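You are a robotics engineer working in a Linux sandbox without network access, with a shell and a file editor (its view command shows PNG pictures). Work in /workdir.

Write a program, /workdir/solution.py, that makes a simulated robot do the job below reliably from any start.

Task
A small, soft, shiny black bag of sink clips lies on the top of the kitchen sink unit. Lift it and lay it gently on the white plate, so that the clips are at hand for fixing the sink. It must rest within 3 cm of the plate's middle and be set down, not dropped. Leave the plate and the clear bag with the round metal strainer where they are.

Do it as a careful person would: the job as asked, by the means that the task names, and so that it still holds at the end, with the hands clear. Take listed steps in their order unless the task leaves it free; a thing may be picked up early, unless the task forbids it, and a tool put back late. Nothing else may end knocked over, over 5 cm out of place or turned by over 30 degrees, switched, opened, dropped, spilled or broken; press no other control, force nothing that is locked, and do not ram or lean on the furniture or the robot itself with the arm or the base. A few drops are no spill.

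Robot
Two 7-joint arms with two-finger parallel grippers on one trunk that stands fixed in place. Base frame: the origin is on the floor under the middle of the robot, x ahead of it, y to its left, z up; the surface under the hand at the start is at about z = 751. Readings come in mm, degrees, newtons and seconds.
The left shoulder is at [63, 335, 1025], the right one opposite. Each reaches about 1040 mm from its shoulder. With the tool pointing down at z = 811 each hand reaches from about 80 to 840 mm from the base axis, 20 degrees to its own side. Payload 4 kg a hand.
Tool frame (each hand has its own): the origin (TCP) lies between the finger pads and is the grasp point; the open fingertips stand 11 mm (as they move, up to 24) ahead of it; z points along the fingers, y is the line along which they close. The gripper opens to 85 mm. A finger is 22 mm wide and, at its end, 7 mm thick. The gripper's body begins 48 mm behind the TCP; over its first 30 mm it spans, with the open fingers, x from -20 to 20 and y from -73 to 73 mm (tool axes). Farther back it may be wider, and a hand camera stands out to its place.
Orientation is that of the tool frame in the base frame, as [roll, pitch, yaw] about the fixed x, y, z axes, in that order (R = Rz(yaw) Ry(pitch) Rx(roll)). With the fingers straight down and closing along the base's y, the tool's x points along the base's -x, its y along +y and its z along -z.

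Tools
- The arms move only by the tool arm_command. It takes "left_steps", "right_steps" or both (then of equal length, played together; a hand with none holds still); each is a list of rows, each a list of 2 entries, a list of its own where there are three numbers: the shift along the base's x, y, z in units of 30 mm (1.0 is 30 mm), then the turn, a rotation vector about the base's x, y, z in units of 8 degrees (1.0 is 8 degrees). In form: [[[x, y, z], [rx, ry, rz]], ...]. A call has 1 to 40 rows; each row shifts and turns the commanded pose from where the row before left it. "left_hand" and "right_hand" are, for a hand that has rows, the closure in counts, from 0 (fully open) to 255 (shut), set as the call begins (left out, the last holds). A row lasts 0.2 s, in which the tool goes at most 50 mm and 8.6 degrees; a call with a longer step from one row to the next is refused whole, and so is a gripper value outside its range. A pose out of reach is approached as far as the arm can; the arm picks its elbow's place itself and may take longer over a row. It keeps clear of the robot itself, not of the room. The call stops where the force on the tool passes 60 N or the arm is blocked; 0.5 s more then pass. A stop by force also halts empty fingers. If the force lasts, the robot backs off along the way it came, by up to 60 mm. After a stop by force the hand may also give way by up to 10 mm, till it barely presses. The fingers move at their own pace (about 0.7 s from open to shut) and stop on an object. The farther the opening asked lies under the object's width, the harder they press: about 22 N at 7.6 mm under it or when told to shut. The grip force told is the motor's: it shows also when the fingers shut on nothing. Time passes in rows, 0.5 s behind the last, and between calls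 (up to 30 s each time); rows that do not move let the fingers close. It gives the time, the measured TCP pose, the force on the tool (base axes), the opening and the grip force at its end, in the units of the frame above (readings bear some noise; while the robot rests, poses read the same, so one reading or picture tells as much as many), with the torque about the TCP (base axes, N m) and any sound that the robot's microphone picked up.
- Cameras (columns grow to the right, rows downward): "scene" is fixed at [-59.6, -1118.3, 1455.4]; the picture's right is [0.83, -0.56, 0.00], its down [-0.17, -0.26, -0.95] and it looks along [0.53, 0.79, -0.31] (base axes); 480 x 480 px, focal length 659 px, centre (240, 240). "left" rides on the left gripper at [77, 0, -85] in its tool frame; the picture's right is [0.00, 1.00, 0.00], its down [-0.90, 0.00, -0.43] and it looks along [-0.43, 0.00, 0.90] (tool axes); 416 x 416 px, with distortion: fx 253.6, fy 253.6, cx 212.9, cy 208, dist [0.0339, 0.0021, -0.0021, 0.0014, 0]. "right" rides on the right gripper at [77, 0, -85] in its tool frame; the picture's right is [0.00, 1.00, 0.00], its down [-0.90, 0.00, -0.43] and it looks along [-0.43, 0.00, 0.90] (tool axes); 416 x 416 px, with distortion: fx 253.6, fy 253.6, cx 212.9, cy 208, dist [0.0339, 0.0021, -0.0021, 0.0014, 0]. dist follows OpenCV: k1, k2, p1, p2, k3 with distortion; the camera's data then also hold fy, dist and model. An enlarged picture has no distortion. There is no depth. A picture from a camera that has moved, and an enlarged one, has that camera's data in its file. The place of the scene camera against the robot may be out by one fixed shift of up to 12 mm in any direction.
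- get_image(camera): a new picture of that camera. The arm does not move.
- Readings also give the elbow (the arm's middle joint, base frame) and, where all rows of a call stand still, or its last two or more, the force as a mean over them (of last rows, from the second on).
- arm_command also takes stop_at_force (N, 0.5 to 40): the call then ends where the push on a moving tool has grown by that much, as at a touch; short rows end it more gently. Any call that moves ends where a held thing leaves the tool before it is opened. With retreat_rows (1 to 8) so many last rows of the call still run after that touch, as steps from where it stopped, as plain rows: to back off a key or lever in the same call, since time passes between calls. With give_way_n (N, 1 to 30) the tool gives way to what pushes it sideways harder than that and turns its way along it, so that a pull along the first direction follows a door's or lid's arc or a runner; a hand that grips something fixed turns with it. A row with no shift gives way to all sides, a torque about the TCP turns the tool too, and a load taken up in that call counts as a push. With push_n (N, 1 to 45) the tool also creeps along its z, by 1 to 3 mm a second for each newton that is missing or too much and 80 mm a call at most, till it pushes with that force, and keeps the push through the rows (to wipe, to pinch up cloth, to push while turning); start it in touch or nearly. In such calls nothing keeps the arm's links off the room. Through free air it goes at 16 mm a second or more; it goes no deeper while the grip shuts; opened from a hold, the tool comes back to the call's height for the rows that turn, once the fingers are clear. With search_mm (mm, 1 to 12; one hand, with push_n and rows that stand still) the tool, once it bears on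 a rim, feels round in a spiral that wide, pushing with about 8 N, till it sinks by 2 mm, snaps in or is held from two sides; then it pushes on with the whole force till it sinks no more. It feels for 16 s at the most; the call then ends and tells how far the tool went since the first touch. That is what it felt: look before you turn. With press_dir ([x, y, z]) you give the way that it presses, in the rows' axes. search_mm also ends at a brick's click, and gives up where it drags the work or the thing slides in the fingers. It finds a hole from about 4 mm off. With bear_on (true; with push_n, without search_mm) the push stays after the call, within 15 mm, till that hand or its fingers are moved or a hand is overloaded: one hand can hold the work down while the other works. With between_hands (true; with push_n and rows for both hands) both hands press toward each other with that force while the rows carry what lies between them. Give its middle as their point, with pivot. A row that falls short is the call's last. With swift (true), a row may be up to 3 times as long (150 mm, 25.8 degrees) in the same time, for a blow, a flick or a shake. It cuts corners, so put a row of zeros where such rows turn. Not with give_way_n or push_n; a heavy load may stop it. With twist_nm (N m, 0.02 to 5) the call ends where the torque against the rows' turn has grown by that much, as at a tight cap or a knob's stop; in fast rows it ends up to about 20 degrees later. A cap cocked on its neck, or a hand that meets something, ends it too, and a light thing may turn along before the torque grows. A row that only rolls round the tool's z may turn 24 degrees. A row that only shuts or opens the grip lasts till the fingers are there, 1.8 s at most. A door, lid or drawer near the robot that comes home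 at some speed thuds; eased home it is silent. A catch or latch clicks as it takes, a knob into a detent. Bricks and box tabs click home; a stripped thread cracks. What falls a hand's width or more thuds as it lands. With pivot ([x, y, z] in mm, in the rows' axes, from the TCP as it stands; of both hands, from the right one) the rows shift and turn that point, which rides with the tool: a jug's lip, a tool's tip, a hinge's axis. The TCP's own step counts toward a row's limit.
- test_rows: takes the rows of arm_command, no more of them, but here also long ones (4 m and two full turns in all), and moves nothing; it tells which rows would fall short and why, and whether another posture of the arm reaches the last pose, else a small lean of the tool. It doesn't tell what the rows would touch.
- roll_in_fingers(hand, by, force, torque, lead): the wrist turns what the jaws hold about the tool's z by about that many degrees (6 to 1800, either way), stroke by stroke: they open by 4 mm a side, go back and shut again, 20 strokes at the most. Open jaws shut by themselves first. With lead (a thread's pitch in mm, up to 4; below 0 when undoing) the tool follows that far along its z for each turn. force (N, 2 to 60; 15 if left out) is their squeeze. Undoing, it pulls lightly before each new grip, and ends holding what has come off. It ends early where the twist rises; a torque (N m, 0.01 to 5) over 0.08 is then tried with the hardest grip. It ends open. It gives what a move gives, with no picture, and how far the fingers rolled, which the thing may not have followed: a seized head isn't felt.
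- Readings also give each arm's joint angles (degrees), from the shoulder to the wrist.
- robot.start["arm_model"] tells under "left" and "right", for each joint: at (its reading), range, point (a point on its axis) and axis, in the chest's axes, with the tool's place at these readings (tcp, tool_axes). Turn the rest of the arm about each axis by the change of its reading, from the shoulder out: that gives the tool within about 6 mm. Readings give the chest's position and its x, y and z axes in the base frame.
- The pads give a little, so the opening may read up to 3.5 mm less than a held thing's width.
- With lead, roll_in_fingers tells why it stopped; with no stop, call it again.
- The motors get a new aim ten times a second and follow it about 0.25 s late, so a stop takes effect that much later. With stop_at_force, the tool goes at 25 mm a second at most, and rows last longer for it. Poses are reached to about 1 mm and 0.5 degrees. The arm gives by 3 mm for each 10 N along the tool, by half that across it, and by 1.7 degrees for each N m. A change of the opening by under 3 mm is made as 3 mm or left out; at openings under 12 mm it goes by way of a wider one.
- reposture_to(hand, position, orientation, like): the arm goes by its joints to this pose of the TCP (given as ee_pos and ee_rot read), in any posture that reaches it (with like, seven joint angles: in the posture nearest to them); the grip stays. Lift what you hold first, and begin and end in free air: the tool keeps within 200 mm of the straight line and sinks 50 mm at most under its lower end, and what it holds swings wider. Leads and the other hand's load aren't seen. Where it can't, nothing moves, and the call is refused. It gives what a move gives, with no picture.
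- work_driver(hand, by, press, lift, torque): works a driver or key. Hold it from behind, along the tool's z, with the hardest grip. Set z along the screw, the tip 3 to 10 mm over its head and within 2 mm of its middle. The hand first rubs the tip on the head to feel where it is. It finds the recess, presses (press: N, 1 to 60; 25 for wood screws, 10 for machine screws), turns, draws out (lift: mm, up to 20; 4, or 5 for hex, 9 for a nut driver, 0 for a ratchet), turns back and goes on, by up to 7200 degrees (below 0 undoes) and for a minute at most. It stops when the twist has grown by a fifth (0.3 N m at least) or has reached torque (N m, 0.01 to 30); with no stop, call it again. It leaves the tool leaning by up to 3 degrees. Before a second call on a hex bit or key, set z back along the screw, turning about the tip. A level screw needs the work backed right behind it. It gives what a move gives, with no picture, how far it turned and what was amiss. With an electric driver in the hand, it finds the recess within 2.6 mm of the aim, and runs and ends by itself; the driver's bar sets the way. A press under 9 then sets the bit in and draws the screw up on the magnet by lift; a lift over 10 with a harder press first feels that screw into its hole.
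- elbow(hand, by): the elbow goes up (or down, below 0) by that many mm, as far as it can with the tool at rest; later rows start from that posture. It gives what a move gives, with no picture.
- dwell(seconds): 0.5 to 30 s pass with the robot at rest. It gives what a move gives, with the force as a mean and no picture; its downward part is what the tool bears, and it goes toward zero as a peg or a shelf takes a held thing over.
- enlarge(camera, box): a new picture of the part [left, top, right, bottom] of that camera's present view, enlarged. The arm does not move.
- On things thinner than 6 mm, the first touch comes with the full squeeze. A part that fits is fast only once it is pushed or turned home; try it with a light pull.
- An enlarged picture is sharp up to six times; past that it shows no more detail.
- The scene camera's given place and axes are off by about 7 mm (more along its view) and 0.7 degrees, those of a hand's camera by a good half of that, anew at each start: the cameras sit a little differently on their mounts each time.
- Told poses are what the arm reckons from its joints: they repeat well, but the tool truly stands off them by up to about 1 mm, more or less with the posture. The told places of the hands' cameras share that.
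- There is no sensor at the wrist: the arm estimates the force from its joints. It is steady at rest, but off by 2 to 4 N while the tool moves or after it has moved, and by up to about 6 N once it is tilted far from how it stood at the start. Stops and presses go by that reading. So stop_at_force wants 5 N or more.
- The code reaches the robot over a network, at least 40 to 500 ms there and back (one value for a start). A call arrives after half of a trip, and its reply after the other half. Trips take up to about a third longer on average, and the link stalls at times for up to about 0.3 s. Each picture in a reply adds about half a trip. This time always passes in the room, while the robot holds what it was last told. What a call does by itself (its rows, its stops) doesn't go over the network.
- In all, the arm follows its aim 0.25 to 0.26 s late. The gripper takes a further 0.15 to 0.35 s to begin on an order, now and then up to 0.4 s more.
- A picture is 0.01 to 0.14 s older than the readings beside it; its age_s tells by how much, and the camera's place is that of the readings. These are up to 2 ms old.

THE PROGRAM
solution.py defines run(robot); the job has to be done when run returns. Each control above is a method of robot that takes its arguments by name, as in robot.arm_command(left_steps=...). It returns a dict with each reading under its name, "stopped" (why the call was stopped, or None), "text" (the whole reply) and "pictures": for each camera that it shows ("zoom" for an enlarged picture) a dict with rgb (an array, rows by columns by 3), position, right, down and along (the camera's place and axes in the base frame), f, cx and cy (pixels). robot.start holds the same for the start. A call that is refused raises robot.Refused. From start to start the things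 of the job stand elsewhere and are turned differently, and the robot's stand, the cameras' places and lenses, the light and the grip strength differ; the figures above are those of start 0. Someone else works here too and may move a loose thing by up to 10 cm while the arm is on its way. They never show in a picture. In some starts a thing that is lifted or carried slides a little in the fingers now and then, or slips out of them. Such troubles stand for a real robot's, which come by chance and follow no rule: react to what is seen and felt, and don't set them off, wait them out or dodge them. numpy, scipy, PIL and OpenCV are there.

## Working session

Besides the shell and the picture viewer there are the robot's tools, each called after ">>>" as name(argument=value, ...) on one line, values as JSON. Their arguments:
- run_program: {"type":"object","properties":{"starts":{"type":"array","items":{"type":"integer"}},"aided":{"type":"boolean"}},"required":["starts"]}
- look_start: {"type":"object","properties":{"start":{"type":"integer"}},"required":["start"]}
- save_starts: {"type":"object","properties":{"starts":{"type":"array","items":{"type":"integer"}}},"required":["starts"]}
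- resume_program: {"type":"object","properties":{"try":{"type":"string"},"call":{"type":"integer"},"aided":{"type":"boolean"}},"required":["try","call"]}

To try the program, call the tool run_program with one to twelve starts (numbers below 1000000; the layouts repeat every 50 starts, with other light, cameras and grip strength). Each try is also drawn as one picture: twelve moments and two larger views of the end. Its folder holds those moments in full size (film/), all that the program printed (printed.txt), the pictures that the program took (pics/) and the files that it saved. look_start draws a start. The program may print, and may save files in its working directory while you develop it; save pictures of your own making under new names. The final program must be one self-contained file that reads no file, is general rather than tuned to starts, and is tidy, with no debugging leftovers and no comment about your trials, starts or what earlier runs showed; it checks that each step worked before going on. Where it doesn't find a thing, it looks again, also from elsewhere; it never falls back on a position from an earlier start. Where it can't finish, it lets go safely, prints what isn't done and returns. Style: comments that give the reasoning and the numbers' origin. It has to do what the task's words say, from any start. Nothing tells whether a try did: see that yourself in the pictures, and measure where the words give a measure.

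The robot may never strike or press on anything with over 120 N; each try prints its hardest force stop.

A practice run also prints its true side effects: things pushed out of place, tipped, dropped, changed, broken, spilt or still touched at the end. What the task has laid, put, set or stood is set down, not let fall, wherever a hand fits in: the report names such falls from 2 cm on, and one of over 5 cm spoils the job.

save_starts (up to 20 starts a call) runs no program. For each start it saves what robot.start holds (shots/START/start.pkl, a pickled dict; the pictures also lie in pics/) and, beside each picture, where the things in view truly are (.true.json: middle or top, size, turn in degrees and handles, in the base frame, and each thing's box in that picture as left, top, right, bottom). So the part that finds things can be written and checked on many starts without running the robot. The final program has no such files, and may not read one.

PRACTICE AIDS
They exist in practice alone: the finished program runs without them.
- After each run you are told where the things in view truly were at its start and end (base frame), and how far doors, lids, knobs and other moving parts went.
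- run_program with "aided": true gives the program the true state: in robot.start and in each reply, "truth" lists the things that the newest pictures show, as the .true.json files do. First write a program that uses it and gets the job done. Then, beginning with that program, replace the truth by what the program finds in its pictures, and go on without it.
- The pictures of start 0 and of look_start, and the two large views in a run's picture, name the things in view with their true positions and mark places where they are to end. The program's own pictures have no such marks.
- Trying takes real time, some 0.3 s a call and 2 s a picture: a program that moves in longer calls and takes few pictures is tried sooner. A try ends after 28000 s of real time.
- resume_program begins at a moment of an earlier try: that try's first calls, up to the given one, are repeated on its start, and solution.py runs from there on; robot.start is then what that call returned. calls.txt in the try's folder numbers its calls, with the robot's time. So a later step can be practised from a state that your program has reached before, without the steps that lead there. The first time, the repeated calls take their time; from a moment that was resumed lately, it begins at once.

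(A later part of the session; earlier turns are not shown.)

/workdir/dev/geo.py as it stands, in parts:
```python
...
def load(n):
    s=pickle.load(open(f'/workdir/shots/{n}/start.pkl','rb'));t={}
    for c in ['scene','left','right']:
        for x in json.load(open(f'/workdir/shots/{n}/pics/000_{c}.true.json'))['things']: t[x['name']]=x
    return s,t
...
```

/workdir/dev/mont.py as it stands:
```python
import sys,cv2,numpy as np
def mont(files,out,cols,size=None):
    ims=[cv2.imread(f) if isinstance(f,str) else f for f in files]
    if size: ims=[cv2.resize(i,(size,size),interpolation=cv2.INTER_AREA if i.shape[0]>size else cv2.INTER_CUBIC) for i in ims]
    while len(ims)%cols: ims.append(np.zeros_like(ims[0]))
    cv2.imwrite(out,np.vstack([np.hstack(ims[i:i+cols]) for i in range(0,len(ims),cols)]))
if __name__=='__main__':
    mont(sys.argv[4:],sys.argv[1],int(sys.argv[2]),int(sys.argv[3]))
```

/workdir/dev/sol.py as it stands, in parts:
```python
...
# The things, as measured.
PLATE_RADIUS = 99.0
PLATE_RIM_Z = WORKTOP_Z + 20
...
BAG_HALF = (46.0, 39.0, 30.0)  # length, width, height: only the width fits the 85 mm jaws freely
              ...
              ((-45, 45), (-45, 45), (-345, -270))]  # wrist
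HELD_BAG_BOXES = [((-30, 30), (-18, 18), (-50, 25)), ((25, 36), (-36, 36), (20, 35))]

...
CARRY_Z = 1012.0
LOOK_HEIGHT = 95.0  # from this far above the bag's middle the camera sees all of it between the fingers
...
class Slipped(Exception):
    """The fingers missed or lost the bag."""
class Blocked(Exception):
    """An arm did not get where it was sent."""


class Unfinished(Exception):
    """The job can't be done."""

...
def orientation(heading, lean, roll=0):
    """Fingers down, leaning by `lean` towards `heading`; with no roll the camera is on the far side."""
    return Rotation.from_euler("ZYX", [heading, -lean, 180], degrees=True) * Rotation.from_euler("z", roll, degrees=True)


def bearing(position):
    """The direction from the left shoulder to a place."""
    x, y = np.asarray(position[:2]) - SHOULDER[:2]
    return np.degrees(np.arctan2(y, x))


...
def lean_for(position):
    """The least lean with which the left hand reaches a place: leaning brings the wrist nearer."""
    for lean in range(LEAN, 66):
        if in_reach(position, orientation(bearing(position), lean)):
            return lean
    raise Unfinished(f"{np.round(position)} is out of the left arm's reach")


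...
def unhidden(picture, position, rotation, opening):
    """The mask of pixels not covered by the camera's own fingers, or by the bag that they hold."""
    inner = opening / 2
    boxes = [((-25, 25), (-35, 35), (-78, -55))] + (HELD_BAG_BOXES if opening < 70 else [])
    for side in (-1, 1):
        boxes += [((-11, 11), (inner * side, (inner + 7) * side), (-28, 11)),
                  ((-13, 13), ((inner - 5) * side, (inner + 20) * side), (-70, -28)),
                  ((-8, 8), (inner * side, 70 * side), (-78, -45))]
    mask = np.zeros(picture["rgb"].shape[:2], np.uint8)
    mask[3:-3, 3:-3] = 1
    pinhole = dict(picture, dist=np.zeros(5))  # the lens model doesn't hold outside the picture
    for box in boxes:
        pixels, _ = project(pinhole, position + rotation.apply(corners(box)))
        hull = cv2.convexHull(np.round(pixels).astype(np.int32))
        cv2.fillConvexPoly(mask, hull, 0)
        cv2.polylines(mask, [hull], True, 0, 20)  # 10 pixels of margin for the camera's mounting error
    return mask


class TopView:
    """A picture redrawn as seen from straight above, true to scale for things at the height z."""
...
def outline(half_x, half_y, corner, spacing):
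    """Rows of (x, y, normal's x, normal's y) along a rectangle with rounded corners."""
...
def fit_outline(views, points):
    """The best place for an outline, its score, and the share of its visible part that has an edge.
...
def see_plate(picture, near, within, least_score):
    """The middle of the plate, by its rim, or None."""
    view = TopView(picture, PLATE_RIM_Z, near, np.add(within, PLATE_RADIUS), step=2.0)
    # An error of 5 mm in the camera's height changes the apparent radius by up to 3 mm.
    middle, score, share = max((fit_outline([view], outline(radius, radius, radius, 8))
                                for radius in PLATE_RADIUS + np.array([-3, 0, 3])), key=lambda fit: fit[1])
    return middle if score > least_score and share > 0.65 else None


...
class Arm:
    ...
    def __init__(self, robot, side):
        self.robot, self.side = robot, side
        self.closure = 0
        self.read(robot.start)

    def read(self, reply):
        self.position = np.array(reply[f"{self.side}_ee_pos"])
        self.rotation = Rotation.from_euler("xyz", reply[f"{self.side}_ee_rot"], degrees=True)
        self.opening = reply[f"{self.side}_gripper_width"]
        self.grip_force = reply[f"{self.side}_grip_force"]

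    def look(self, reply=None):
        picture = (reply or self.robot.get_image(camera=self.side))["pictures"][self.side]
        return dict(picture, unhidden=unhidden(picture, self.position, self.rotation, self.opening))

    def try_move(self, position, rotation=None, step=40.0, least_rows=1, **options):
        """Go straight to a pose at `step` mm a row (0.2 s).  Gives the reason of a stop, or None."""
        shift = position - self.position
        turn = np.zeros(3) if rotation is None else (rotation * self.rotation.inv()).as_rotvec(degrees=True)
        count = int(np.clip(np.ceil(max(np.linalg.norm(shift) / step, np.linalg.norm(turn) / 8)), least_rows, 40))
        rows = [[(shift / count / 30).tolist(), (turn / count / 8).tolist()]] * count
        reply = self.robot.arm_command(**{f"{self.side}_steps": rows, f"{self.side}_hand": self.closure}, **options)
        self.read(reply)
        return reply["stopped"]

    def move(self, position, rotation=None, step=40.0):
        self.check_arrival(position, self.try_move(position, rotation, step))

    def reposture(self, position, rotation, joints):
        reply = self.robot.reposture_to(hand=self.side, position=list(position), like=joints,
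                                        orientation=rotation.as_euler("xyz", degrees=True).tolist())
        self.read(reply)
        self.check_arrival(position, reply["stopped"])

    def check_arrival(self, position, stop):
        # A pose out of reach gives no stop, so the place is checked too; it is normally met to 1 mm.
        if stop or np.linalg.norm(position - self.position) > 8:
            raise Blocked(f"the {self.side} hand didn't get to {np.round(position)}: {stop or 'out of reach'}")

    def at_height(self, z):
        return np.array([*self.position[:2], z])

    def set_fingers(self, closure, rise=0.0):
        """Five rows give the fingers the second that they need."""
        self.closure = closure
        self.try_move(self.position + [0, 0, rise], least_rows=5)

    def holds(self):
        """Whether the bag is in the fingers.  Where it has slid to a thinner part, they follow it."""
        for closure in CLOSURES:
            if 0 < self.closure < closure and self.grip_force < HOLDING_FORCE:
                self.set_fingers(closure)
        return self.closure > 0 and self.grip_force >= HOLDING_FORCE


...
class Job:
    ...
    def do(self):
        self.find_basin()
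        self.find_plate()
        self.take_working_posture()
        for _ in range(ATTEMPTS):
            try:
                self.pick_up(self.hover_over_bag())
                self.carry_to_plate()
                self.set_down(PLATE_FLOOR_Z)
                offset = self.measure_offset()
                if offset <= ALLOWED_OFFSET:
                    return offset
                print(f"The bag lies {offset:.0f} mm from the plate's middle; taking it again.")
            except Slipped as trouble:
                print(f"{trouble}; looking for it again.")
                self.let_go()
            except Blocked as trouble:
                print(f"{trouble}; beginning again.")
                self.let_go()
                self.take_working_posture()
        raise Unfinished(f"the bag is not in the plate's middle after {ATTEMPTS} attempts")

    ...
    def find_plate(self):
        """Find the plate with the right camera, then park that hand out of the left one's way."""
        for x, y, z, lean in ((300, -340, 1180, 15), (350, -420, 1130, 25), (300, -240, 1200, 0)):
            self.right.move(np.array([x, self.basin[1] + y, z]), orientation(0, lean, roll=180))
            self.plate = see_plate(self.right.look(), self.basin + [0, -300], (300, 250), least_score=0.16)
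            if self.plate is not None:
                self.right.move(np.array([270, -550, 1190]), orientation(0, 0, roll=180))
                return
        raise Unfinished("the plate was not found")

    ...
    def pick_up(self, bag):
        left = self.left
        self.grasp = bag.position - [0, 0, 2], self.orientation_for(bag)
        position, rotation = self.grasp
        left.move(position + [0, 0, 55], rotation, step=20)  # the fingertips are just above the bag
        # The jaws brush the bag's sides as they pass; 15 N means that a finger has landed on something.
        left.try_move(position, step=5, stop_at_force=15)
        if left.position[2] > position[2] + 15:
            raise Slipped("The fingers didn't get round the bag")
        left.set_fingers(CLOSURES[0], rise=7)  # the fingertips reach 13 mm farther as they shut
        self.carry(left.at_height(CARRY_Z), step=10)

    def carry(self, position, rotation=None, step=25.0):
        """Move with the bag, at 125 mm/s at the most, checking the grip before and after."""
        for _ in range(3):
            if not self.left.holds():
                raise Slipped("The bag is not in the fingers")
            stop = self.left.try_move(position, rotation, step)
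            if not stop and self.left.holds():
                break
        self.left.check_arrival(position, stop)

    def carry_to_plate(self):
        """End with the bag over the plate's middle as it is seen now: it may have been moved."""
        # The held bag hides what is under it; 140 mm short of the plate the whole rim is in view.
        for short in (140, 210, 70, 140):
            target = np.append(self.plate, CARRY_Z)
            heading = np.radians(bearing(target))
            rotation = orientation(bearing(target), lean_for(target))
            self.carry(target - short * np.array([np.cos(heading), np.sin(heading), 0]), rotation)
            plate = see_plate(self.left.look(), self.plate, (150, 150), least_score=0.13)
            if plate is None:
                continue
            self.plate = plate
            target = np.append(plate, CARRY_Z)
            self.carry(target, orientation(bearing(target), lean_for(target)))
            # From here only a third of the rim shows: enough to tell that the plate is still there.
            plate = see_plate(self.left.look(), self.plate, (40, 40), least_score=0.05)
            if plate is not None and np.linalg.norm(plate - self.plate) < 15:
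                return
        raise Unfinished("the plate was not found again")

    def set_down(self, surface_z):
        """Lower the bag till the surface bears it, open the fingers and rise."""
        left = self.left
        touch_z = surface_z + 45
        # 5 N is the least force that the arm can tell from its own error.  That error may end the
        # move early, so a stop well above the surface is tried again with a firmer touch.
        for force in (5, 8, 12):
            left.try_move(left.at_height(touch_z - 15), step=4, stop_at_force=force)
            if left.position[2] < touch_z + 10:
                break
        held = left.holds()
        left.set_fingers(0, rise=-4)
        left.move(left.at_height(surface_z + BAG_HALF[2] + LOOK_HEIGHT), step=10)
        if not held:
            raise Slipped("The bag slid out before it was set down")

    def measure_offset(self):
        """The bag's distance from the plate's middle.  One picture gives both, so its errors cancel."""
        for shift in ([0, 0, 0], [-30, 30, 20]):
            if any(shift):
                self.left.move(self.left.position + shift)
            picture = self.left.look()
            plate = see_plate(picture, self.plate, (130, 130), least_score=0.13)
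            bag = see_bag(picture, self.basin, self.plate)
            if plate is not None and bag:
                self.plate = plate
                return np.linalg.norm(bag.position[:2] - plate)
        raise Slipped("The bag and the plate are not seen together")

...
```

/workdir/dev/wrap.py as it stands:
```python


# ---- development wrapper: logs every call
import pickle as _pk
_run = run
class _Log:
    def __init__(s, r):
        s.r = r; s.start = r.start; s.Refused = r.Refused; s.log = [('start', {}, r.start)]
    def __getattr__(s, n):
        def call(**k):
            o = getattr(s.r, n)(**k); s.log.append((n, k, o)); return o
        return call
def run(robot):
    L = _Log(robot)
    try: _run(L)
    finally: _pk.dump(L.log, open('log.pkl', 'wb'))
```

View /workdir/runs/007_start216/film.png

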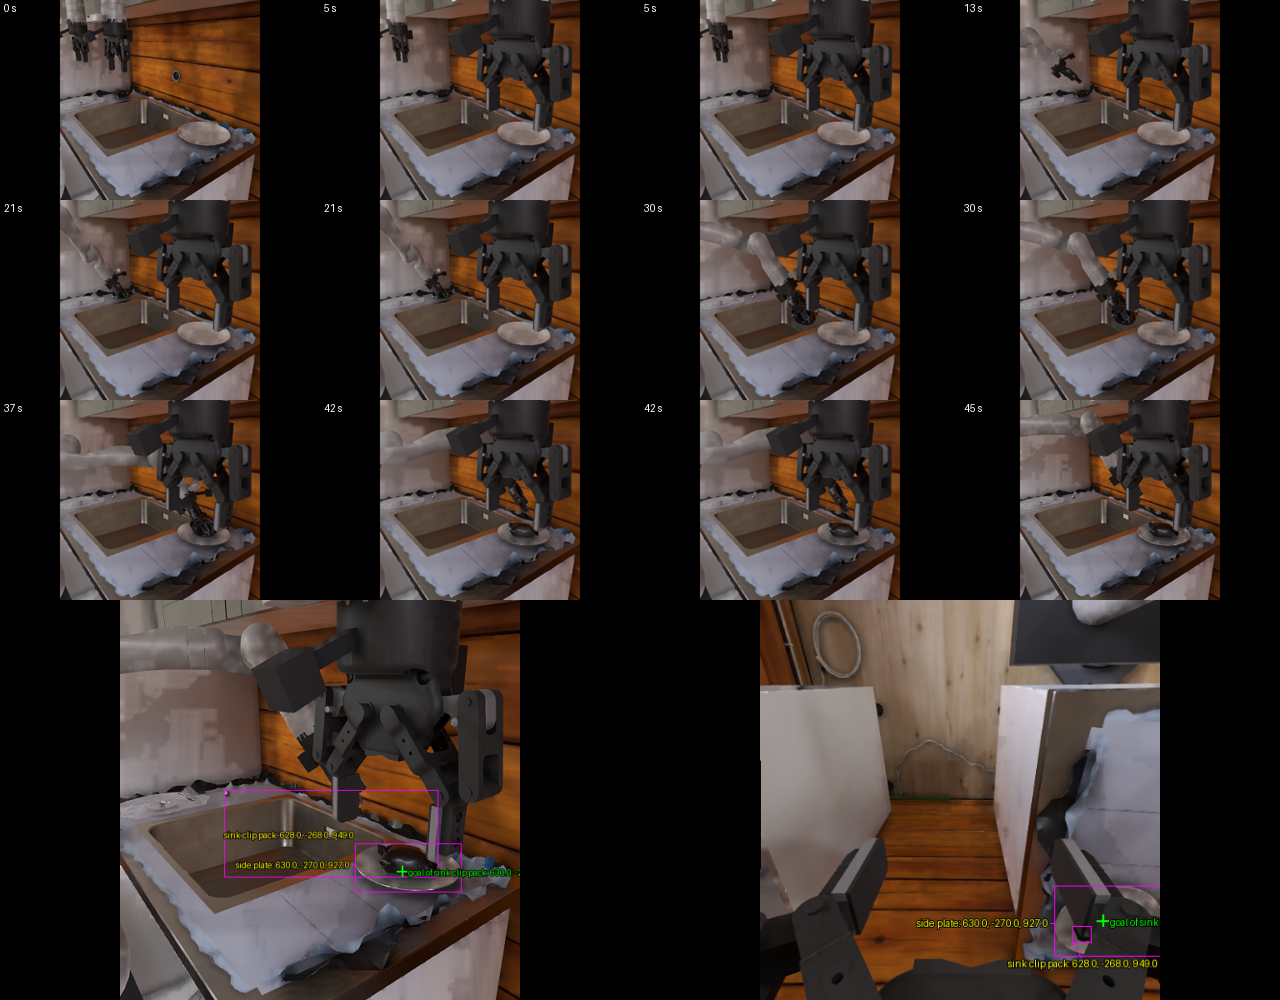

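```bash
cd /workdir; cat > dev/dump.py <<'E'
import pickle,sys,numpy as np
L=pickle.load(open(sys.argv[1]+'/log.pkl','rb'))
for i,(n,k,o) in enumerate(L):
    if n in('get_image',): print(i,n,k); continue
    h='right' if 'right_steps' in k else 'left'
    print(i,n[:6],h[0],len(k.get(h+'_steps',[])),k.get(h+'_hand'),k.get('stop_at_force',''),'t',o['clock'],o[h+'_ee_pos'],'F',o[h+'_force'],'w',o[h+'_gripper_width'],o[h+'_grip_force'],'el',np.round(o[h+'_elbow']).astype(int).tolist(),'q',np.round(o[h+'_joint angles']).astype(int).tolist(),(o['stopped'] or '')[:40],[v for kk,v in o.items() if 'sound' in kk] or '')
E
python3 dev/dump.py runs/007_start216; python3 dev/dump.py runs/007_start212; ls runs/007_start216 runs/007_start216/*/
```

```text
0 start l 0 None  t 0.0 [331.6, 177.0, 1198.9] F [0.0, 0.0, 0.0] w 85.1 0.2 el [66, 333, 1446] q [32, 0, 3, 78, 0, 102, 151]  
1 arm_co r 4 0  t 1.9 [300.4, -253.5, 1179.2] F [0.7, -0.1, -1.6] w 85.1 0.0 el [-55, -398, 1424] q [28, -18, 2, 99, 7, 86, 154]  
2 get_image {'camera': 'right'}
3 arm_co r 8 0  t 5.1 [269.5, -550.1, 1190.0] F [-0.2, 0.4, -0.8] w 85.1 0.1 el [-10, -579, 1357] q [72, -39, 57, 82, 36, 116, 176]  
4 arm_co l 3 0  t 6.5 [330.2, 180.4, 1110.0] F [0.7, -0.6, 0.8] w 85.1 0.1 el [60, 337, 1446] q [32, -1, 3, 95, 0, 85, 151]  
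5 repost l 0 None  t 13.2 [520.0, 260.0, 1070.0] F [-0.5, -0.7, -1.3] w 85.1 0.0 el [24, 190, 1420] q [110, 19, 116, 124, -47, 24, 37]  
6 get_image {'camera': 'left'}
7 arm_co l 5 0  t 16.0 [629.3, 393.3, 1041.6] F [-0.8, -0.8, 0.3] w 85.1 0.3 el [213, 220, 1401] q [39, 26, 69, 101, -54, 46, 52]  
8 get_image {'camera': 'left'}
9 arm_co l 3 0  t 18.1 [632.0, 396.4, 999.8] F [-0.3, -0.1, 0.2] w 85.1 0.1 el [239, 251, 1398] q [26, 27, 57, 104, -64, 45, 73]  
10 arm_co l 11 0 15 t 21.0 [632.0, 395.9, 945.0] F [-0.1, -0.4, 0.9] w 85.1 0.4 el [268, 254, 1382] q [22, 31, 52, 109, -75, 41, 85]  
11 arm_co l 5 140  t 22.9 [631.7, 396.8, 957.1] F [-1.8, 0.9, 5.4] w 41.0 15.1 el [261, 255, 1387] q [23, 30, 53, 108, -73, 42, 83]  
12 arm_co l 6 140  t 24.8 [631.5, 396.4, 1006.9] F [1.2, 0.4, -2.3] w 40.7 10.8 el [236, 250, 1399] q [27, 27, 58, 103, -62, 46, 72]  
13 arm_co l 23 140  t 30.1 [525.7, -163.1, 1010.6] F [0.5, -0.4, -2.2] w 40.7 10.5 el [127, 82, 1358] q [77, 37, 52, 84, -51, 43, 38]  
14 get_image {'camera': 'left'}
15 arm_co l 6 140  t 32.8 [629.8, -271.2, 1012.2] F [-0.6, 0.6, -2.2] w 40.7 10.1 el [242, 22, 1247] q [61, 58, 52, 40, -52, 61, 19]  
16 get_image {'camera': 'left'}
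17 arm_co l 16 140 5 t 37.0 [629.2, -271.3, 968.3] F [-1.1, 1.0, 1.7] w 41.0 12.4 el [235, 14, 1241] q [62, 58, 49, 47, -53, 54, 23] stopped in row 15 (left hand): the force 
18 arm_co l 5 0  t 39.9 [629.1, -270.6, 962.6] F [-0.3, 0.3, -0.1] w 85.1 0.0 el [236, 14, 1240] q [62, 59, 49, 47, -53, 54, 23]  
19 arm_co l 9 0  t 42.5 [629.2, -270.2, 1046.8] F [-0.3, -0.3, -0.4] w 85.1 0.1 el [251, 33, 1254] q [58, 56, 50, 34, -49, 66, 15]  
20 get_image {'camera': 'left'}
21 arm_co l 3 0  t 45.4 [561.3, -198.6, 1077.3] F [1.1, -0.8, -0.7] w 85.1 0.1 el [159, 69, 1340] q [71, 41, 53, 64, -46, 57, 26]  
0 start l 0 None  t 0.0 [333.2, 174.2, 1189.2] F [0.0, 0.0, 0.0] w 85.1 0.0 el [66, 332, 1446] q [32, 0, 2, 80, 0, 100, 151]  
1 arm_co r 4 0  t 2.6 [299.8, -306.9, 1180.0] F [-2.2, 2.2, 0.2] w 85.1 0.0 el [-73, -401, 1418] q [26, -21, 9, 100, 8, 87, 164]  
2 get_image {'camera': 'right'}
3 arm_co r 7 0  t 6.0 [269.3, -549.3, 1190.4] F [-0.6, 0.3, -1.2] w 85.1 0.1 el [-9, -577, 1358] q [72, -38, 57, 82, 36, 116, 176]  
4 arm_co l 2 0  t 7.0 [329.6, 180.6, 1110.7] F [0.5, -1.1, 0.8] w 85.1 0.0 el [58, 337, 1446] q [31, -1, 2, 95, 0, 85, 151]  
5 repost l 0 None  t 13.7 [519.9, 259.8, 1070.6] F [2.2, -1.2, -2.4] w 85.1 0.0 el [24, 189, 1420] q [110, 19, 116, 124, -47, 24, 37]  
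6 get_image {'camera': 'left'}
7 arm_co l 5 0  t 16.5 [677.0, 344.6, 1041.7] F [0.9, -0.3, -0.4] w 85.1 0.1 el [256, 219, 1380] q [32, 32, 63, 92, -61, 56, 64]  
8 get_image {'camera': 'left'}
9 arm_co l 3 0  t 18.4 [678.2, 348.4, 1000.1] F [1.6, -0.5, -1.1] w 85.1 0.0 el [267, 210, 1371] q [32, 34, 61, 97, -66, 49, 65]  
10 arm_co l 12 0 15 t 21.4 [678.6, 347.8, 943.9] F [0.9, -0.1, -0.5] w 85.1 0.1 el [291, 210, 1356] q [29, 38, 56, 101, -75, 44, 75]  
11 arm_co l 5 140  t 23.3 [678.9, 348.7, 955.9] F [1.5, 0.0, 4.8] w 41.2 15.8 el [285, 210, 1360] q [30, 37, 57, 101, -73, 44, 73]  
12 arm_co l 6 140  t 25.1 [678.3, 347.4, 1008.2] F [1.4, -0.7, -3.7] w 40.5 11.7 el [263, 209, 1373] q [33, 33, 62, 96, -64, 49, 64]  
13 arm_co l 23 140  t 30.4 [528.3, -192.3, 1012.4] F [1.6, -1.0, -2.4] w 40.0 11.5 el [125, 53, 1334] q [78, 42, 58, 79, -56, 48, 38]  
14 get_image {'camera': 'left'}
15 arm_co l 7 140  t 33.0 [630.6, -302.6, 1010.9] F [1.6, -0.3, -2.8] w 40.0 10.8 el [256, 13, 1221] q [60, 62, 55, 32, -56, 63, 16]  
16 get_image {'camera': 'left'}
17 arm_co l 9 140  t 35.8 [489.8, -146.2, 1012.1] F [2.1, -0.6, -2.5] w 40.0 11.3 el [92, 93, 1371] q [84, 34, 58, 93, -56, 41, 44]  
18 get_image {'camera': 'left'}
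19 arm_co l 9 140  t 38.9 [627.4, -298.6, 1012.4] F [1.5, 0.3, -2.9] w 40.0 11.1 el [254, 12, 1221] q [60, 62, 57, 31, -57, 65, 16]  
20 get_image {'camera': 'left'}
21 arm_co l 16 140 5 t 42.8 [626.7, -298.6, 968.6] F [2.4, -1.5, 1.6] w 40.5 12.5 el [243, 2, 1215] q [62, 62, 54, 39, -57, 59, 20] stopped in row 15 (left hand): the force 
22 arm_co l 5 0  t 45.0 [626.8, -298.4, 962.7] F [1.7, -0.6, -0.1] w 85.1 0.0 el [242, 1, 1214] q [62, 63, 54, 40, -57, 58, 20]  
23 arm_co l 9 0  t 47.5 [626.6, -299.0, 1046.9] F [1.3, -1.8, -0.7] w 85.1 0.0 el [271, 25, 1224] q [56, 61, 55, 22, -54, 71, 10]  
24 get_image {'camera': 'left'}
25 arm_co l 3 0  t 49.7 [560.0, -224.6, 1077.8] F [1.0, -1.2, -0.4] w 85.1 0.0 el [160, 48, 1321] q [72, 45, 58, 59, -51, 61, 27]  
runs/007_start216:
calls.txt
film
film.png
log.pkl
pics
printed.txt
solution.py

runs/007_start216/film/:
00_0s.png
01_5s.png
02_5s.png
03_13s.png
04_21s.png
05_21s.png
06_30s.png
07_30s.png
08_37s.png
09_42s.png
10_42s.png
11_45s.png

runs/007_start216/pics/:
000_left.json
000_left.png
000_right.json
000_right.png
000_scene.json
000_scene.png
002_right.json
002_right.png
008_left.json
008_left.png
010_left.json
010_left.png
018_left.json
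018_left.png
020_left.json
020_left.png
026_left.json
026_left.png
```

```bash
cd /workdir; cat > dev/ev.py <<'E'
import sys,re,glob,pickle; sys.path.insert(0,'/workdir/dev')
import numpy as np,cv2
from mont import mont
from sol import *
def views(d):
    L=pickle.load(open(d+'/log.pkl','rb')); S=L[0][2]; out=[]
    for i,(n,k,o) in enumerate(L):
        if 'left_ee_pos' in o: S=o
        for c,p in o.get('pictures',{}).items():
            if c=='scene': continue
            R=Rotation.from_euler('xyz',S[c+'_ee_rot'],degrees=True)
            out.append((i,c,dict(p,unhidden=unhidden(p,np.array(S[c+'_ee_pos']),R,S[c+'_gripper_width'])),S))
    return out
import json
def truth(d):
    i=int(d.split('start')[1])%50
    T=json.load(open(sorted(glob.glob(f'/workdir/shots/{i}/**/*scene*.true.json',recursive=True))[0]))
    T={x['name']:x for x in (T if isinstance(T,list) else T.get('things',T))}
    return np.array(T['sink clip pack']['centre']),np.array(T['side plate']['centre'][:2])
def shown(p): return (p['rgb']*(.5+.5*p['unhidden'][...,None])+(1-p['unhidden'][...,None])*np.array([0,50,0])).astype('uint8')[...,::-1].copy()
if __name__=='__main__':
    ims=[]
    for d in sorted(glob.glob(sys.argv[1])):
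        b,pl=truth(d)
        for i,c,p,S in views(d):
            if i==0 or (c=='left' and S['left_ee_pos'][1]>200): continue
            v=TopView(p,PLATE_RIM_Z,pl+[5,-7],(250,250),2.)
            f=[fit_outline([v],outline(r,r,r,8)) for r in (96,99,102)]
            print(d[5:],i,c,S[c+'_gripper_width'],round(np.linalg.norm(S[c+'_ee_pos'][:2]-pl)),[((m-pl).round().astype(int).tolist(),round(float(s),2),round(float(h),2)) for m,s,h in f])
            if c=='left': ims.append(shown(p))
    mont(ims[:18],'dev/m1.png',6,300)
E
python3 dev/ev.py 'runs/007_*'
```

```text
007_start200 2 right 85.1 294 [([1, -1], 0.38, 0.78), ([1, 1], 0.5, 0.9), ([-1, -1], 0.54, 0.94)]
007_start200 14 left 40.0 140 [([5, -9], 0.21, 0.76), ([3, -5], 0.24, 0.82), ([3, -3], 0.23, 0.8)]
007_start200 16 left 40.0 8 [([7, -9], 0.11, 0.62), ([5, -5], 0.13, 0.66), ([3, -3], 0.1, 0.6)]
007_start200 20 left 84.7 7 [([7, -7], 0.22, 0.84), ([3, -7], 0.22, 0.88), ([1, -1], 0.19, 0.89)]
007_start205 2 right 85.0 366 [([7, 3], 0.34, 0.74), ([5, 3], 0.49, 0.89), ([5, 3], 0.52, 0.92)]
007_start205 14 left 40.6 141 [([1, -3], 0.3, 0.8), ([-1, 1], 0.34, 0.86), ([-1, 1], 0.31, 0.81)]
007_start205 16 left 40.6 2 [([1, -5], 0.12, 0.67), ([1, -3], 0.14, 0.68), ([-3, 1], 0.13, 0.67)]
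007_start205 20 left 85.0 2 [([3, -1], 0.18, 0.79), ([-1, -1], 0.18, 0.87), ([-3, 1], 0.17, 0.85)]
007_start210 2 right 85.3 62 [([3, 1], 0.48, 0.88), ([3, 3], 0.47, 0.87), ([1, 1], 0.39, 0.79)]
007_start210 14 left 40.3 141 [([-1, -1], 0.25, 0.84), ([-1, -1], 0.25, 0.83), ([-3, 5], 0.18, 0.71)]
007_start210 16 left 40.3 2 [([3, -5], 0.17, 0.69), ([-1, -3], 0.18, 0.71), ([-3, 1], 0.15, 0.66)]
007_start210 20 left 85.0 2 [([3, -5], 0.2, 0.74), ([-1, -3], 0.22, 0.81), ([-3, -3], 0.19, 0.77)]
007_start212 2 right 85.1 326 [([-3, -1], 0.37, 0.77), ([-7, -1], 0.46, 0.86), ([-7, -1], 0.45, 0.85)]
007_start212 14 left 40.0 144 [([9, -5], 0.12, 0.61), ([3, -3], 0.22, 0.81), ([1, -1], 0.2, 0.78)]
007_start212 16 left 40.0 7 [([3, -7], 0.09, 0.57), ([3, -5], 0.12, 0.6), ([1, -1], 0.12, 0.61)]
007_start212 18 left 40.0 204 [([-1, 1], 0.23, 0.81), ([1, -1], 0.26, 0.85), ([5, -3], 0.24, 0.85)]
007_start212 20 left 40.0 2 [([3, -5], 0.15, 0.65), ([3, -3], 0.17, 0.68), ([1, -1], 0.16, 0.66)]
007_start212 24 left 85.1 1 [([5, -7], 0.19, 0.73), ([1, -3], 0.22, 0.82), ([-1, -1], 0.22, 0.84)]
007_start216 2 right 85.1 330 [([-7, 5], 0.51, 0.91), ([-7, 5], 0.52, 0.92), ([-11, 7], 0.38, 0.78)]
007_start216 14 left 40.7 149 [([1, -1], 0.14, 0.66), ([-1, -1], 0.23, 0.83), ([1, -3], 0.2, 0.79)]
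007_start216 16 left 40.7 1 [([3, -5], 0.16, 0.67), ([1, -3], 0.18, 0.71), ([-1, -1], 0.17, 0.7)]
007_start216 20 left 85.1 1 [([5, -5], 0.16, 0.66), ([3, -1], 0.21, 0.78), ([-1, -1], 0.22, 0.84)]
007_start218 2 right 85.1 261 [([3, 7], 0.46, 0.86), ([1, 5], 0.51, 0.91), ([1, 7], 0.48, 0.88)]
007_start218 14 left 40.5 145 [([1, -1], 0.1, 0.58), ([-1, 3], 0.2, 0.76), ([-1, 3], 0.2, 0.75)]
007_start218 16 left 40.5 2 [([5, 3], 0.14, 0.65), ([1, -1], 0.18, 0.71), ([-3, 3], 0.18, 0.71)]
007_start218 20 left 85.1 2 [([1, -3], 0.2, 0.72), ([-1, 1], 0.21, 0.8), ([-3, 3], 0.22, 0.86)]
```

View /workdir/dev/m1.png

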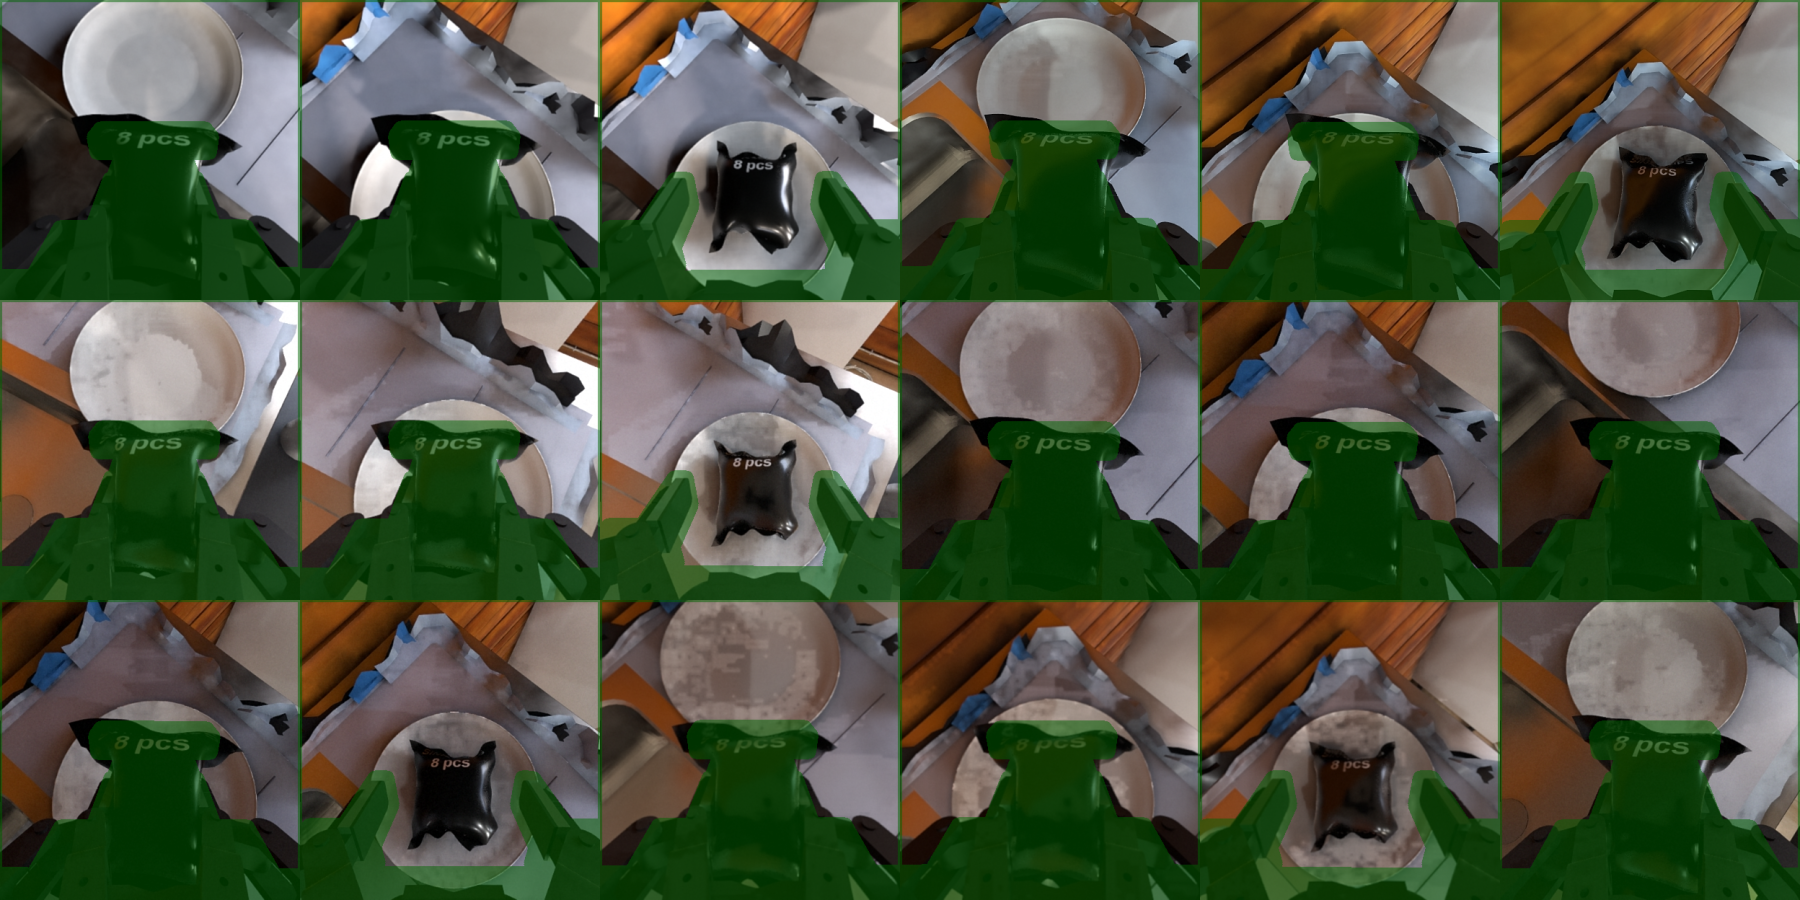

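```bash
cd /workdir; python3 - <<'E'
import re
s=open('dev/sol.py').read()
def rep(a,b):
    global s
    assert s.count(a)==1,(s.count(a),a); s=s.replace(a,b)
rep('''HELD_BAG_BOXES = [((-30, 30), (-18, 18), (-50, 25)), ((25, 36), (-36, 36), (20, 35))]''',
'''HELD_BAG_BOXES = [((-30, 30), (-18, 18), (-50, 25)), ((22, 38), (-44, 44), (20, 35))]''')
rep('''((-8, 8), (inner * side, 70 * side), (-78, -45))]''','''((-8, 8), (inner * side, 70 * side), (-78, -45 if opening > 70 else -32))]''')
rep("PLATE_RADIUS = 99.0","PLATE_RADIUS = 100.0")
rep('''    # An error of 5 mm in the camera's height changes the apparent radius by up to 3 mm.
    middle, score, share = max((fit_outline([view], outline(radius, radius, radius, 8))
                                for radius in PLATE_RADIUS + np.array([-3, 0, 3])), key=lambda fit: fit[1])
    return middle if score > least_score and share > 0.65 else None
''','''    middle, score, share = fit_outline([view], outline(PLATE_RADIUS, PLATE_RADIUS, PLATE_RADIUS, 8))
    return middle if score > least_score and share > 0.6 else None
''')
rep('''        self.read(robot.start)

''','''        self.read(robot.start)
        self.aim = self.position, self.rotation  # rows count from the pose last commanded

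''')
rep('''        shift = position - self.position
        turn = np.zeros(3) if rotation is None else (rotation * self.rotation.inv()).as_rotvec(degrees=True)
''','''        rotation = self.aim[1] if rotation is None else rotation
        shift, turn = position - self.aim[0], (rotation * self.aim[1].inv()).as_rotvec(degrees=True)
''')
rep('''        self.read(reply)
        return reply["stopped"]
''','''        self.read(reply)
        arrived = not reply["stopped"] and self.is_at(position)
        self.aim = (position, rotation) if arrived else (self.position, self.rotation)
        return arrived
''')
rep('''Gives the reason of a stop, or None."""''','''Tells whether it got there."""''')
rep('''        self.check_arrival(position, self.try_move(position, rotation, step))
''','''        if not self.try_move(position, rotation, step):
            raise Blocked(self.side, position)
''')
rep('''        self.check_arrival(position, reply["stopped"])

    def check_arrival(self, position, stop):
        # A pose out of reach gives no stop, so the place is checked too; it is normally met to 1 mm.
        if stop or np.linalg.norm(position - self.position) > 8:
            raise Blocked(f"the {self.side} hand didn't get to {np.round(position)}: {stop or 'out of reach'}")

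    def at_height(self, z):
        return np.array([*self.position[:2], z])
''','''        self.aim = self.position, self.rotation
        if reply["stopped"] or not self.is_at(position):
            raise Blocked(self.side, position)

    def is_at(self, position):
        # A pose out of reach gives no stop.  One in reach is met to 1 mm, or 6 mm under a light load.
        return np.linalg.norm(position - self.position) < 10

    def at_height(self, z):
        return np.array([*self.aim[0][:2], z])
''')
rep('''    """An arm did not get where it was sent."""
''','''    """An arm did not get where it was sent."""

    def __init__(self, side, position):
        super().__init__(f"the {side} hand didn't get to {np.round(position)}")
''')
rep("self.try_move(self.position + [0, 0, rise], least_rows=5)","self.try_move(self.aim[0] + [0, 0, rise], least_rows=5)")
rep("self.right.move(np.array([270, -550, 1190]), orientation(0, 0, roll=180))","self.right.move(np.array([270, -550, 1190]), orientation(-30, 0, roll=180))")
rep("rise=7)  # the fingertips reach 13 mm farther as they shut","rise=10)  # the pinched bag swells, and the fingertips reach 13 mm farther")
rep('''        for _ in range(3):
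            if not self.left.holds():
                raise Slipped("The bag is not in the fingers")
            stop = self.left.try_move(position, rotation, step)
            if not stop and self.left.holds():
                break
        self.left.check_arrival(position, stop)
''','''        arrived = self.left.holds() and self.left.try_move(position, rotation, step)
        if not self.left.holds():
            raise Slipped("the bag is not in the fingers")
        if not arrived:
            self.left.move(position, rotation, step)
''')
a=s.index("    def carry_to_plate"); b=s.index("    def set_down")
s=s[:a]+'''    def carry_before_plate(self, short):
        target = np.append(self.plate, CARRY_Z)
        heading = bearing(target)
        back = short * np.array([np.cos(np.radians(heading)), np.sin(np.radians(heading)), 0])
        self.carry(target - back, orientation(heading, lean_for(target)))

    def find_plate_again(self):
        """The plate may have been moved.  The held bag hides what is under it, so look from short of it."""
        for short in (125, 200, 50):
            self.carry_before_plate(short)
            plate = see_plate(self.left.look(), self.plate, (150, 150), least_score=0.13)
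            if plate is not None:
                return plate
        raise Unfinished("the plate was not found again")

    def carry_to_plate(self):
        for _ in range(3):
            self.plate = self.find_plate_again()
            self.carry_before_plate(0)
            # From right above, half of the rim shows: enough to tell that the plate is still there.
            plate = see_plate(self.left.look(), self.plate, (40, 40), least_score=0.07)
            if plate is not None and np.linalg.norm(plate - self.plate) < 12:
                return

'''+s[b:]
s=s.replace('"The fingers didn','"the fingers didn').replace('"The bag slid','"the bag slid').replace('"The bag and the plate','"the bag and the plate')
rep('print(f"{trouble}; looking for it again.")','print(f"Looking for the bag again: {trouble}.")')
rep('print(f"{trouble}; beginning again.")','print(f"Beginning again: {trouble}.")')
rep('''left.at_height(surface_z + BAG_HALF[2] + LOOK_HEIGHT)''','''left.at_height(surface_z + BAG_HALF[2] + LOOK_HEIGHT)''')
open('dev/sol.py','w').write(s)
E
cat dev/sol.py dev/wrap.py > solution.py; python3 -c "import solution"; python3 dev/ev.py 'runs/007_*' | cut -c1-140
```

```text
007_start200 2 right 85.1 294 [([1, -1], 0.38, 0.78), ([1, 1], 0.5, 0.9), ([-1, -1], 0.54, 0.94)]
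007_start200 14 left 40.0 140 [([5, -9], 0.21, 0.79), ([3, -5], 0.25, 0.87), ([3, -3], 0.24, 0.84)]
007_start200 16 left 40.0 8 [([7, -9], 0.12, 0.7), ([5, -5], 0.14, 0.72), ([3, -3], 0.12, 0.66)]
007_start200 20 left 84.7 7 [([7, -7], 0.22, 0.84), ([3, -7], 0.22, 0.88), ([1, -1], 0.19, 0.89)]
007_start205 2 right 85.0 366 [([7, 3], 0.34, 0.74), ([5, 3], 0.49, 0.89), ([5, 3], 0.52, 0.92)]
007_start205 14 left 40.6 141 [([1, -3], 0.3, 0.83), ([-1, 1], 0.35, 0.9), ([-1, 1], 0.32, 0.86)]
007_start205 16 left 40.6 2 [([1, -5], 0.11, 0.68), ([1, -3], 0.13, 0.7), ([-1, 1], 0.11, 0.67)]
007_start205 20 left 85.0 2 [([3, -1], 0.18, 0.79), ([-1, -1], 0.18, 0.87), ([-3, 1], 0.17, 0.85)]
007_start210 2 right 85.3 62 [([3, 1], 0.48, 0.88), ([3, 3], 0.47, 0.87), ([1, 1], 0.39, 0.79)]
007_start210 14 left 40.3 141 [([-1, -1], 0.26, 0.88), ([-1, -1], 0.26, 0.88), ([-3, 5], 0.19, 0.77)]
007_start210 16 left 40.3 2 [([1, -3], 0.19, 0.83), ([-1, -3], 0.19, 0.8), ([-1, 1], 0.16, 0.73)]
007_start210 20 left 85.0 2 [([3, -5], 0.2, 0.74), ([-1, -3], 0.22, 0.81), ([-3, -3], 0.19, 0.77)]
007_start212 2 right 85.1 326 [([-3, -1], 0.37, 0.77), ([-7, -1], 0.46, 0.86), ([-7, -1], 0.45, 0.85)]
007_start212 14 left 40.0 144 [([9, -5], 0.12, 0.64), ([1, -3], 0.22, 0.83), ([3, -1], 0.21, 0.82)]
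007_start212 16 left 40.0 7 [([9, -1], 0.11, 0.66), ([3, -5], 0.14, 0.69), ([1, -1], 0.13, 0.69)]
007_start212 18 left 40.0 204 [([-1, 1], 0.23, 0.81), ([1, -1], 0.26, 0.85), ([5, -3], 0.24, 0.85)]
007_start212 20 left 40.0 2 [([3, -7], 0.15, 0.72), ([3, -3], 0.18, 0.77), ([1, -1], 0.16, 0.71)]
007_start212 24 left 85.1 1 [([5, -7], 0.19, 0.73), ([1, -3], 0.22, 0.82), ([-1, -1], 0.22, 0.84)]
007_start216 2 right 85.1 330 [([-7, 5], 0.51, 0.91), ([-7, 5], 0.52, 0.92), ([-11, 7], 0.38, 0.78)]
007_start216 14 left 40.7 149 [([1, -1], 0.15, 0.68), ([1, -1], 0.23, 0.86), ([1, -3], 0.2, 0.81)]
007_start216 16 left 40.7 1 [([3, -5], 0.15, 0.73), ([1, -3], 0.18, 0.77), ([-1, -1], 0.17, 0.75)]
007_start216 20 left 85.1 1 [([5, -5], 0.16, 0.66), ([3, -1], 0.21, 0.78), ([-1, -1], 0.22, 0.84)]
007_start218 2 right 85.1 261 [([3, 7], 0.46, 0.86), ([1, 5], 0.51, 0.91), ([1, 7], 0.48, 0.88)]
007_start218 14 left 40.5 145 [([3, -1], 0.11, 0.61), ([1, 1], 0.21, 0.8), ([-3, 5], 0.19, 0.78)]
007_start218 16 left 40.5 2 [([5, 1], 0.16, 0.73), ([1, -1], 0.19, 0.78), ([-1, 3], 0.17, 0.75)]
007_start218 20 left 85.1 2 [([1, -3], 0.2, 0.72), ([-1, 1], 0.21, 0.8), ([-3, 3], 0.22, 0.86)]
```

>>> run_program(starts=[301,302,303,304,306,307,308,309,311,313,314,315])

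```text
start 301: the program ran to its end; ended at 41 s after 21 calls; force stops 0; side effects: none; picture: runs/008_start301/film.png
truly, at the start (base frame, mm): sink clip pack middle [674.0, 347.0, 947.0]; side plate middle [409.0, -300.0, 927.0], turned 175.0 degrees; strainer kit bag middle [420.0, 370.0, 935.0]; bagged sink strainer middle [420.0, 370.0, 928.0], turned -90.0 degrees
truly, at the end (base frame, mm): sink clip pack middle [410.0, -302.0, 949.0]; side plate middle [409.0, -300.0, 927.0], turned 175.0 degrees
Done: the bag lies 7 mm from the plate's middle.

start 302: the program ran to its end; ended at 45 s after 21 calls; force stops 0; side effects: none; picture: runs/008_start302/film.png
truly, at the start (base frame, mm): sink clip pack middle [624.0, 297.0, 947.0]; side plate middle [464.0, -355.0, 927.0], turned 165.0 degrees; strainer kit bag middle [370.0, 320.0, 935.0]; bagged sink strainer middle [370.0, 320.0, 928.0], turned -90.0 degrees
truly, at the end (base frame, mm): sink clip pack middle [465.0, -357.0, 948.0]; side plate middle [464.0, -355.0, 927.0], turned 165.0 degrees
Done: the bag lies 7 mm from the plate's middle.

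start 303: the program ran to its end; ended at 42 s after 21 calls; force stops 0; side effects: none; picture: runs/008_start303/film.png
truly, at the start (base frame, mm): sink clip pack middle [724.0, 347.0, 947.0]; side plate middle [443.0, -272.0, 927.0], turned -87.0 degrees; strainer kit bag middle [470.0, 370.0, 935.0]; bagged sink strainer middle [470.0, 370.0, 928.0], turned -90.0 degrees
truly, at the end (base frame, mm): sink clip pack middle [434.0, -278.0, 950.0]; side plate middle [443.0, -272.0, 927.0], turned -87.0 degrees
Done: the bag lies 7 mm from the plate's middle.

start 304: the program ran to its end; ended at 44 s after 21 calls; force stops 0; side effects: none; picture: runs/008_start304/film.png
truly, at the start (base frame, mm): sink clip pack middle [674.0, 347.0, 947.0]; side plate middle [464.0, -300.0, 927.0], turned -176.0 degrees; strainer kit bag middle [420.0, 370.0, 935.0]; bagged sink strainer middle [420.0, 370.0, 928.0], turned -90.0 degrees
truly, at the end (base frame, mm): sink clip pack middle [461.0, -306.0, 948.0]; side plate middle [464.0, -300.0, 927.0], turned -176.0 degrees
Done: the bag lies 3 mm from the plate's middle.

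start 306: the program ran to its end; ended at 43 s after 21 calls; force stops 0; side effects: none; picture: runs/008_start306/film.png
truly, at the start (base frame, mm): sink clip pack middle [624.0, 297.0, 947.0]; side plate middle [542.0, -335.0, 927.0], turned -58.0 degrees; strainer kit bag middle [370.0, 320.0, 935.0]; bagged sink strainer middle [370.0, 320.0, 928.0], turned -90.0 degrees
truly, at the end (base frame, mm): sink clip pack middle [543.0, -331.0, 948.0]; side plate middle [542.0, -335.0, 927.0], turned -58.0 degrees
Done: the bag lies 13 mm from the plate's middle.

start 307: the program ran to its end; ended at 42 s after 21 calls; force stops 0; side effects: none; picture: runs/008_start307/film.png
truly, at the start (base frame, mm): sink clip pack middle [724.0, 347.0, 947.0]; side plate middle [488.0, -311.0, 927.0], turned -180.0 degrees; strainer kit bag middle [470.0, 370.0, 935.0]; bagged sink strainer middle [470.0, 370.0, 928.0], turned -90.0 degrees
truly, at the end (base frame, mm): sink clip pack middle [483.0, -306.0, 949.0]; side plate middle [488.0, -311.0, 927.0], turned -180.0 degrees
Done: the bag lies 9 mm from the plate's middle.

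start 308: the program ran to its end; ended at 44 s after 21 calls; force stops 0; side effects: none; picture: runs/008_start308/film.png
truly, at the start (base frame, mm): sink clip pack middle [624.0, 347.0, 947.0]; side plate middle [474.0, -317.0, 927.0], turned -153.0 degrees; strainer kit bag middle [370.0, 370.0, 935.0]; bagged sink strainer middle [370.0, 370.0, 928.0], turned -90.0 degrees
truly, at the end (base frame, mm): sink clip pack middle [480.0, -325.0, 949.0]; side plate middle [474.0, -317.0, 927.0], turned -153.0 degrees
Done: the bag lies 9 mm from the plate's middle.

start 309: the program ran to its end; ended at 42 s after 21 calls; force stops 0; side effects: none; picture: runs/008_start309/film.png
truly, at the start (base frame, mm): sink clip pack middle [724.0, 347.0, 947.0]; side plate middle [493.0, -303.0, 927.0], turned -155.0 degrees; strainer kit bag middle [470.0, 370.0, 935.0]; bagged sink strainer middle [470.0, 370.0, 928.0], turned -90.0 degrees
truly, at the end (base frame, mm): sink clip pack middle [493.0, -319.0, 949.0]; side plate middle [493.0, -303.0, 927.0], turned -155.0 degrees
Done: the bag lies 6 mm from the plate's middle.

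start 311: the program ran to its end; ended at 40 s after 21 calls; force stops 0; side effects: none; picture: runs/008_start311/film.png
truly, at the start (base frame, mm): sink clip pack middle [624.0, 347.0, 947.0]; side plate middle [328.0, -288.0, 927.0], turned -57.0 degrees; strainer kit bag middle [370.0, 370.0, 935.0]; bagged sink strainer middle [370.0, 370.0, 928.0], turned -90.0 degrees
truly, at the end (base frame, mm): sink clip pack middle [330.0, -285.0, 948.0]; side plate middle [328.0, -288.0, 927.0], turned -57.0 degrees
Done: the bag lies 10 mm from the plate's middle.

start 313: the program ran to its end; ended at 46 s after 21 calls; force stops 0; side effects: none; picture: runs/008_start313/film.png
truly, at the start (base frame, mm): sink clip pack middle [624.0, 347.0, 947.0]; side plate middle [515.0, -303.0, 927.0], turned 57.0 degrees; strainer kit bag middle [370.0, 370.0, 935.0]; bagged sink strainer middle [370.0, 370.0, 928.0], turned -90.0 degrees
truly, at the end (base frame, mm): sink clip pack middle [522.0, -300.0, 948.0]; side plate middle [515.0, -303.0, 927.0], turned 57.0 degrees
Done: the bag lies 12 mm from the plate's middle.

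start 314: the program ran to its end; ended at 47 s after 21 calls; force stops 0; side effects: none; picture: runs/008_start314/film.png
truly, at the start (base frame, mm): sink clip pack middle [624.0, 297.0, 947.0]; side plate middle [579.0, -328.0, 927.0], turned 162.0 degrees; strainer kit bag middle [370.0, 320.0, 935.0]; bagged sink strainer middle [370.0, 320.0, 928.0], turned -90.0 degrees
truly, at the end (base frame, mm): sink clip pack middle [582.0, -327.0, 948.0]; side plate middle [579.0, -328.0, 927.0], turned 162.0 degrees
Done: the bag lies 12 mm from the plate's middle.

start 315: the program ran to its end; ended at 41 s after 21 calls; force stops 0; side effects: none; picture: runs/008_start315/film.png
truly, at the start (base frame, mm): sink clip pack middle [674.0, 347.0, 947.0]; side plate middle [466.0, -287.0, 927.0], turned -157.0 degrees; strainer kit bag middle [420.0, 370.0, 935.0]; bagged sink strainer middle [420.0, 370.0, 928.0], turned -90.0 degrees
truly, at the end (base frame, mm): sink clip pack middle [469.0, -281.0, 948.0]; side plate middle [466.0, -287.0, 927.0], turned -157.0 degrees
Done: the bag lies 13 mm from the plate's middle.
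```

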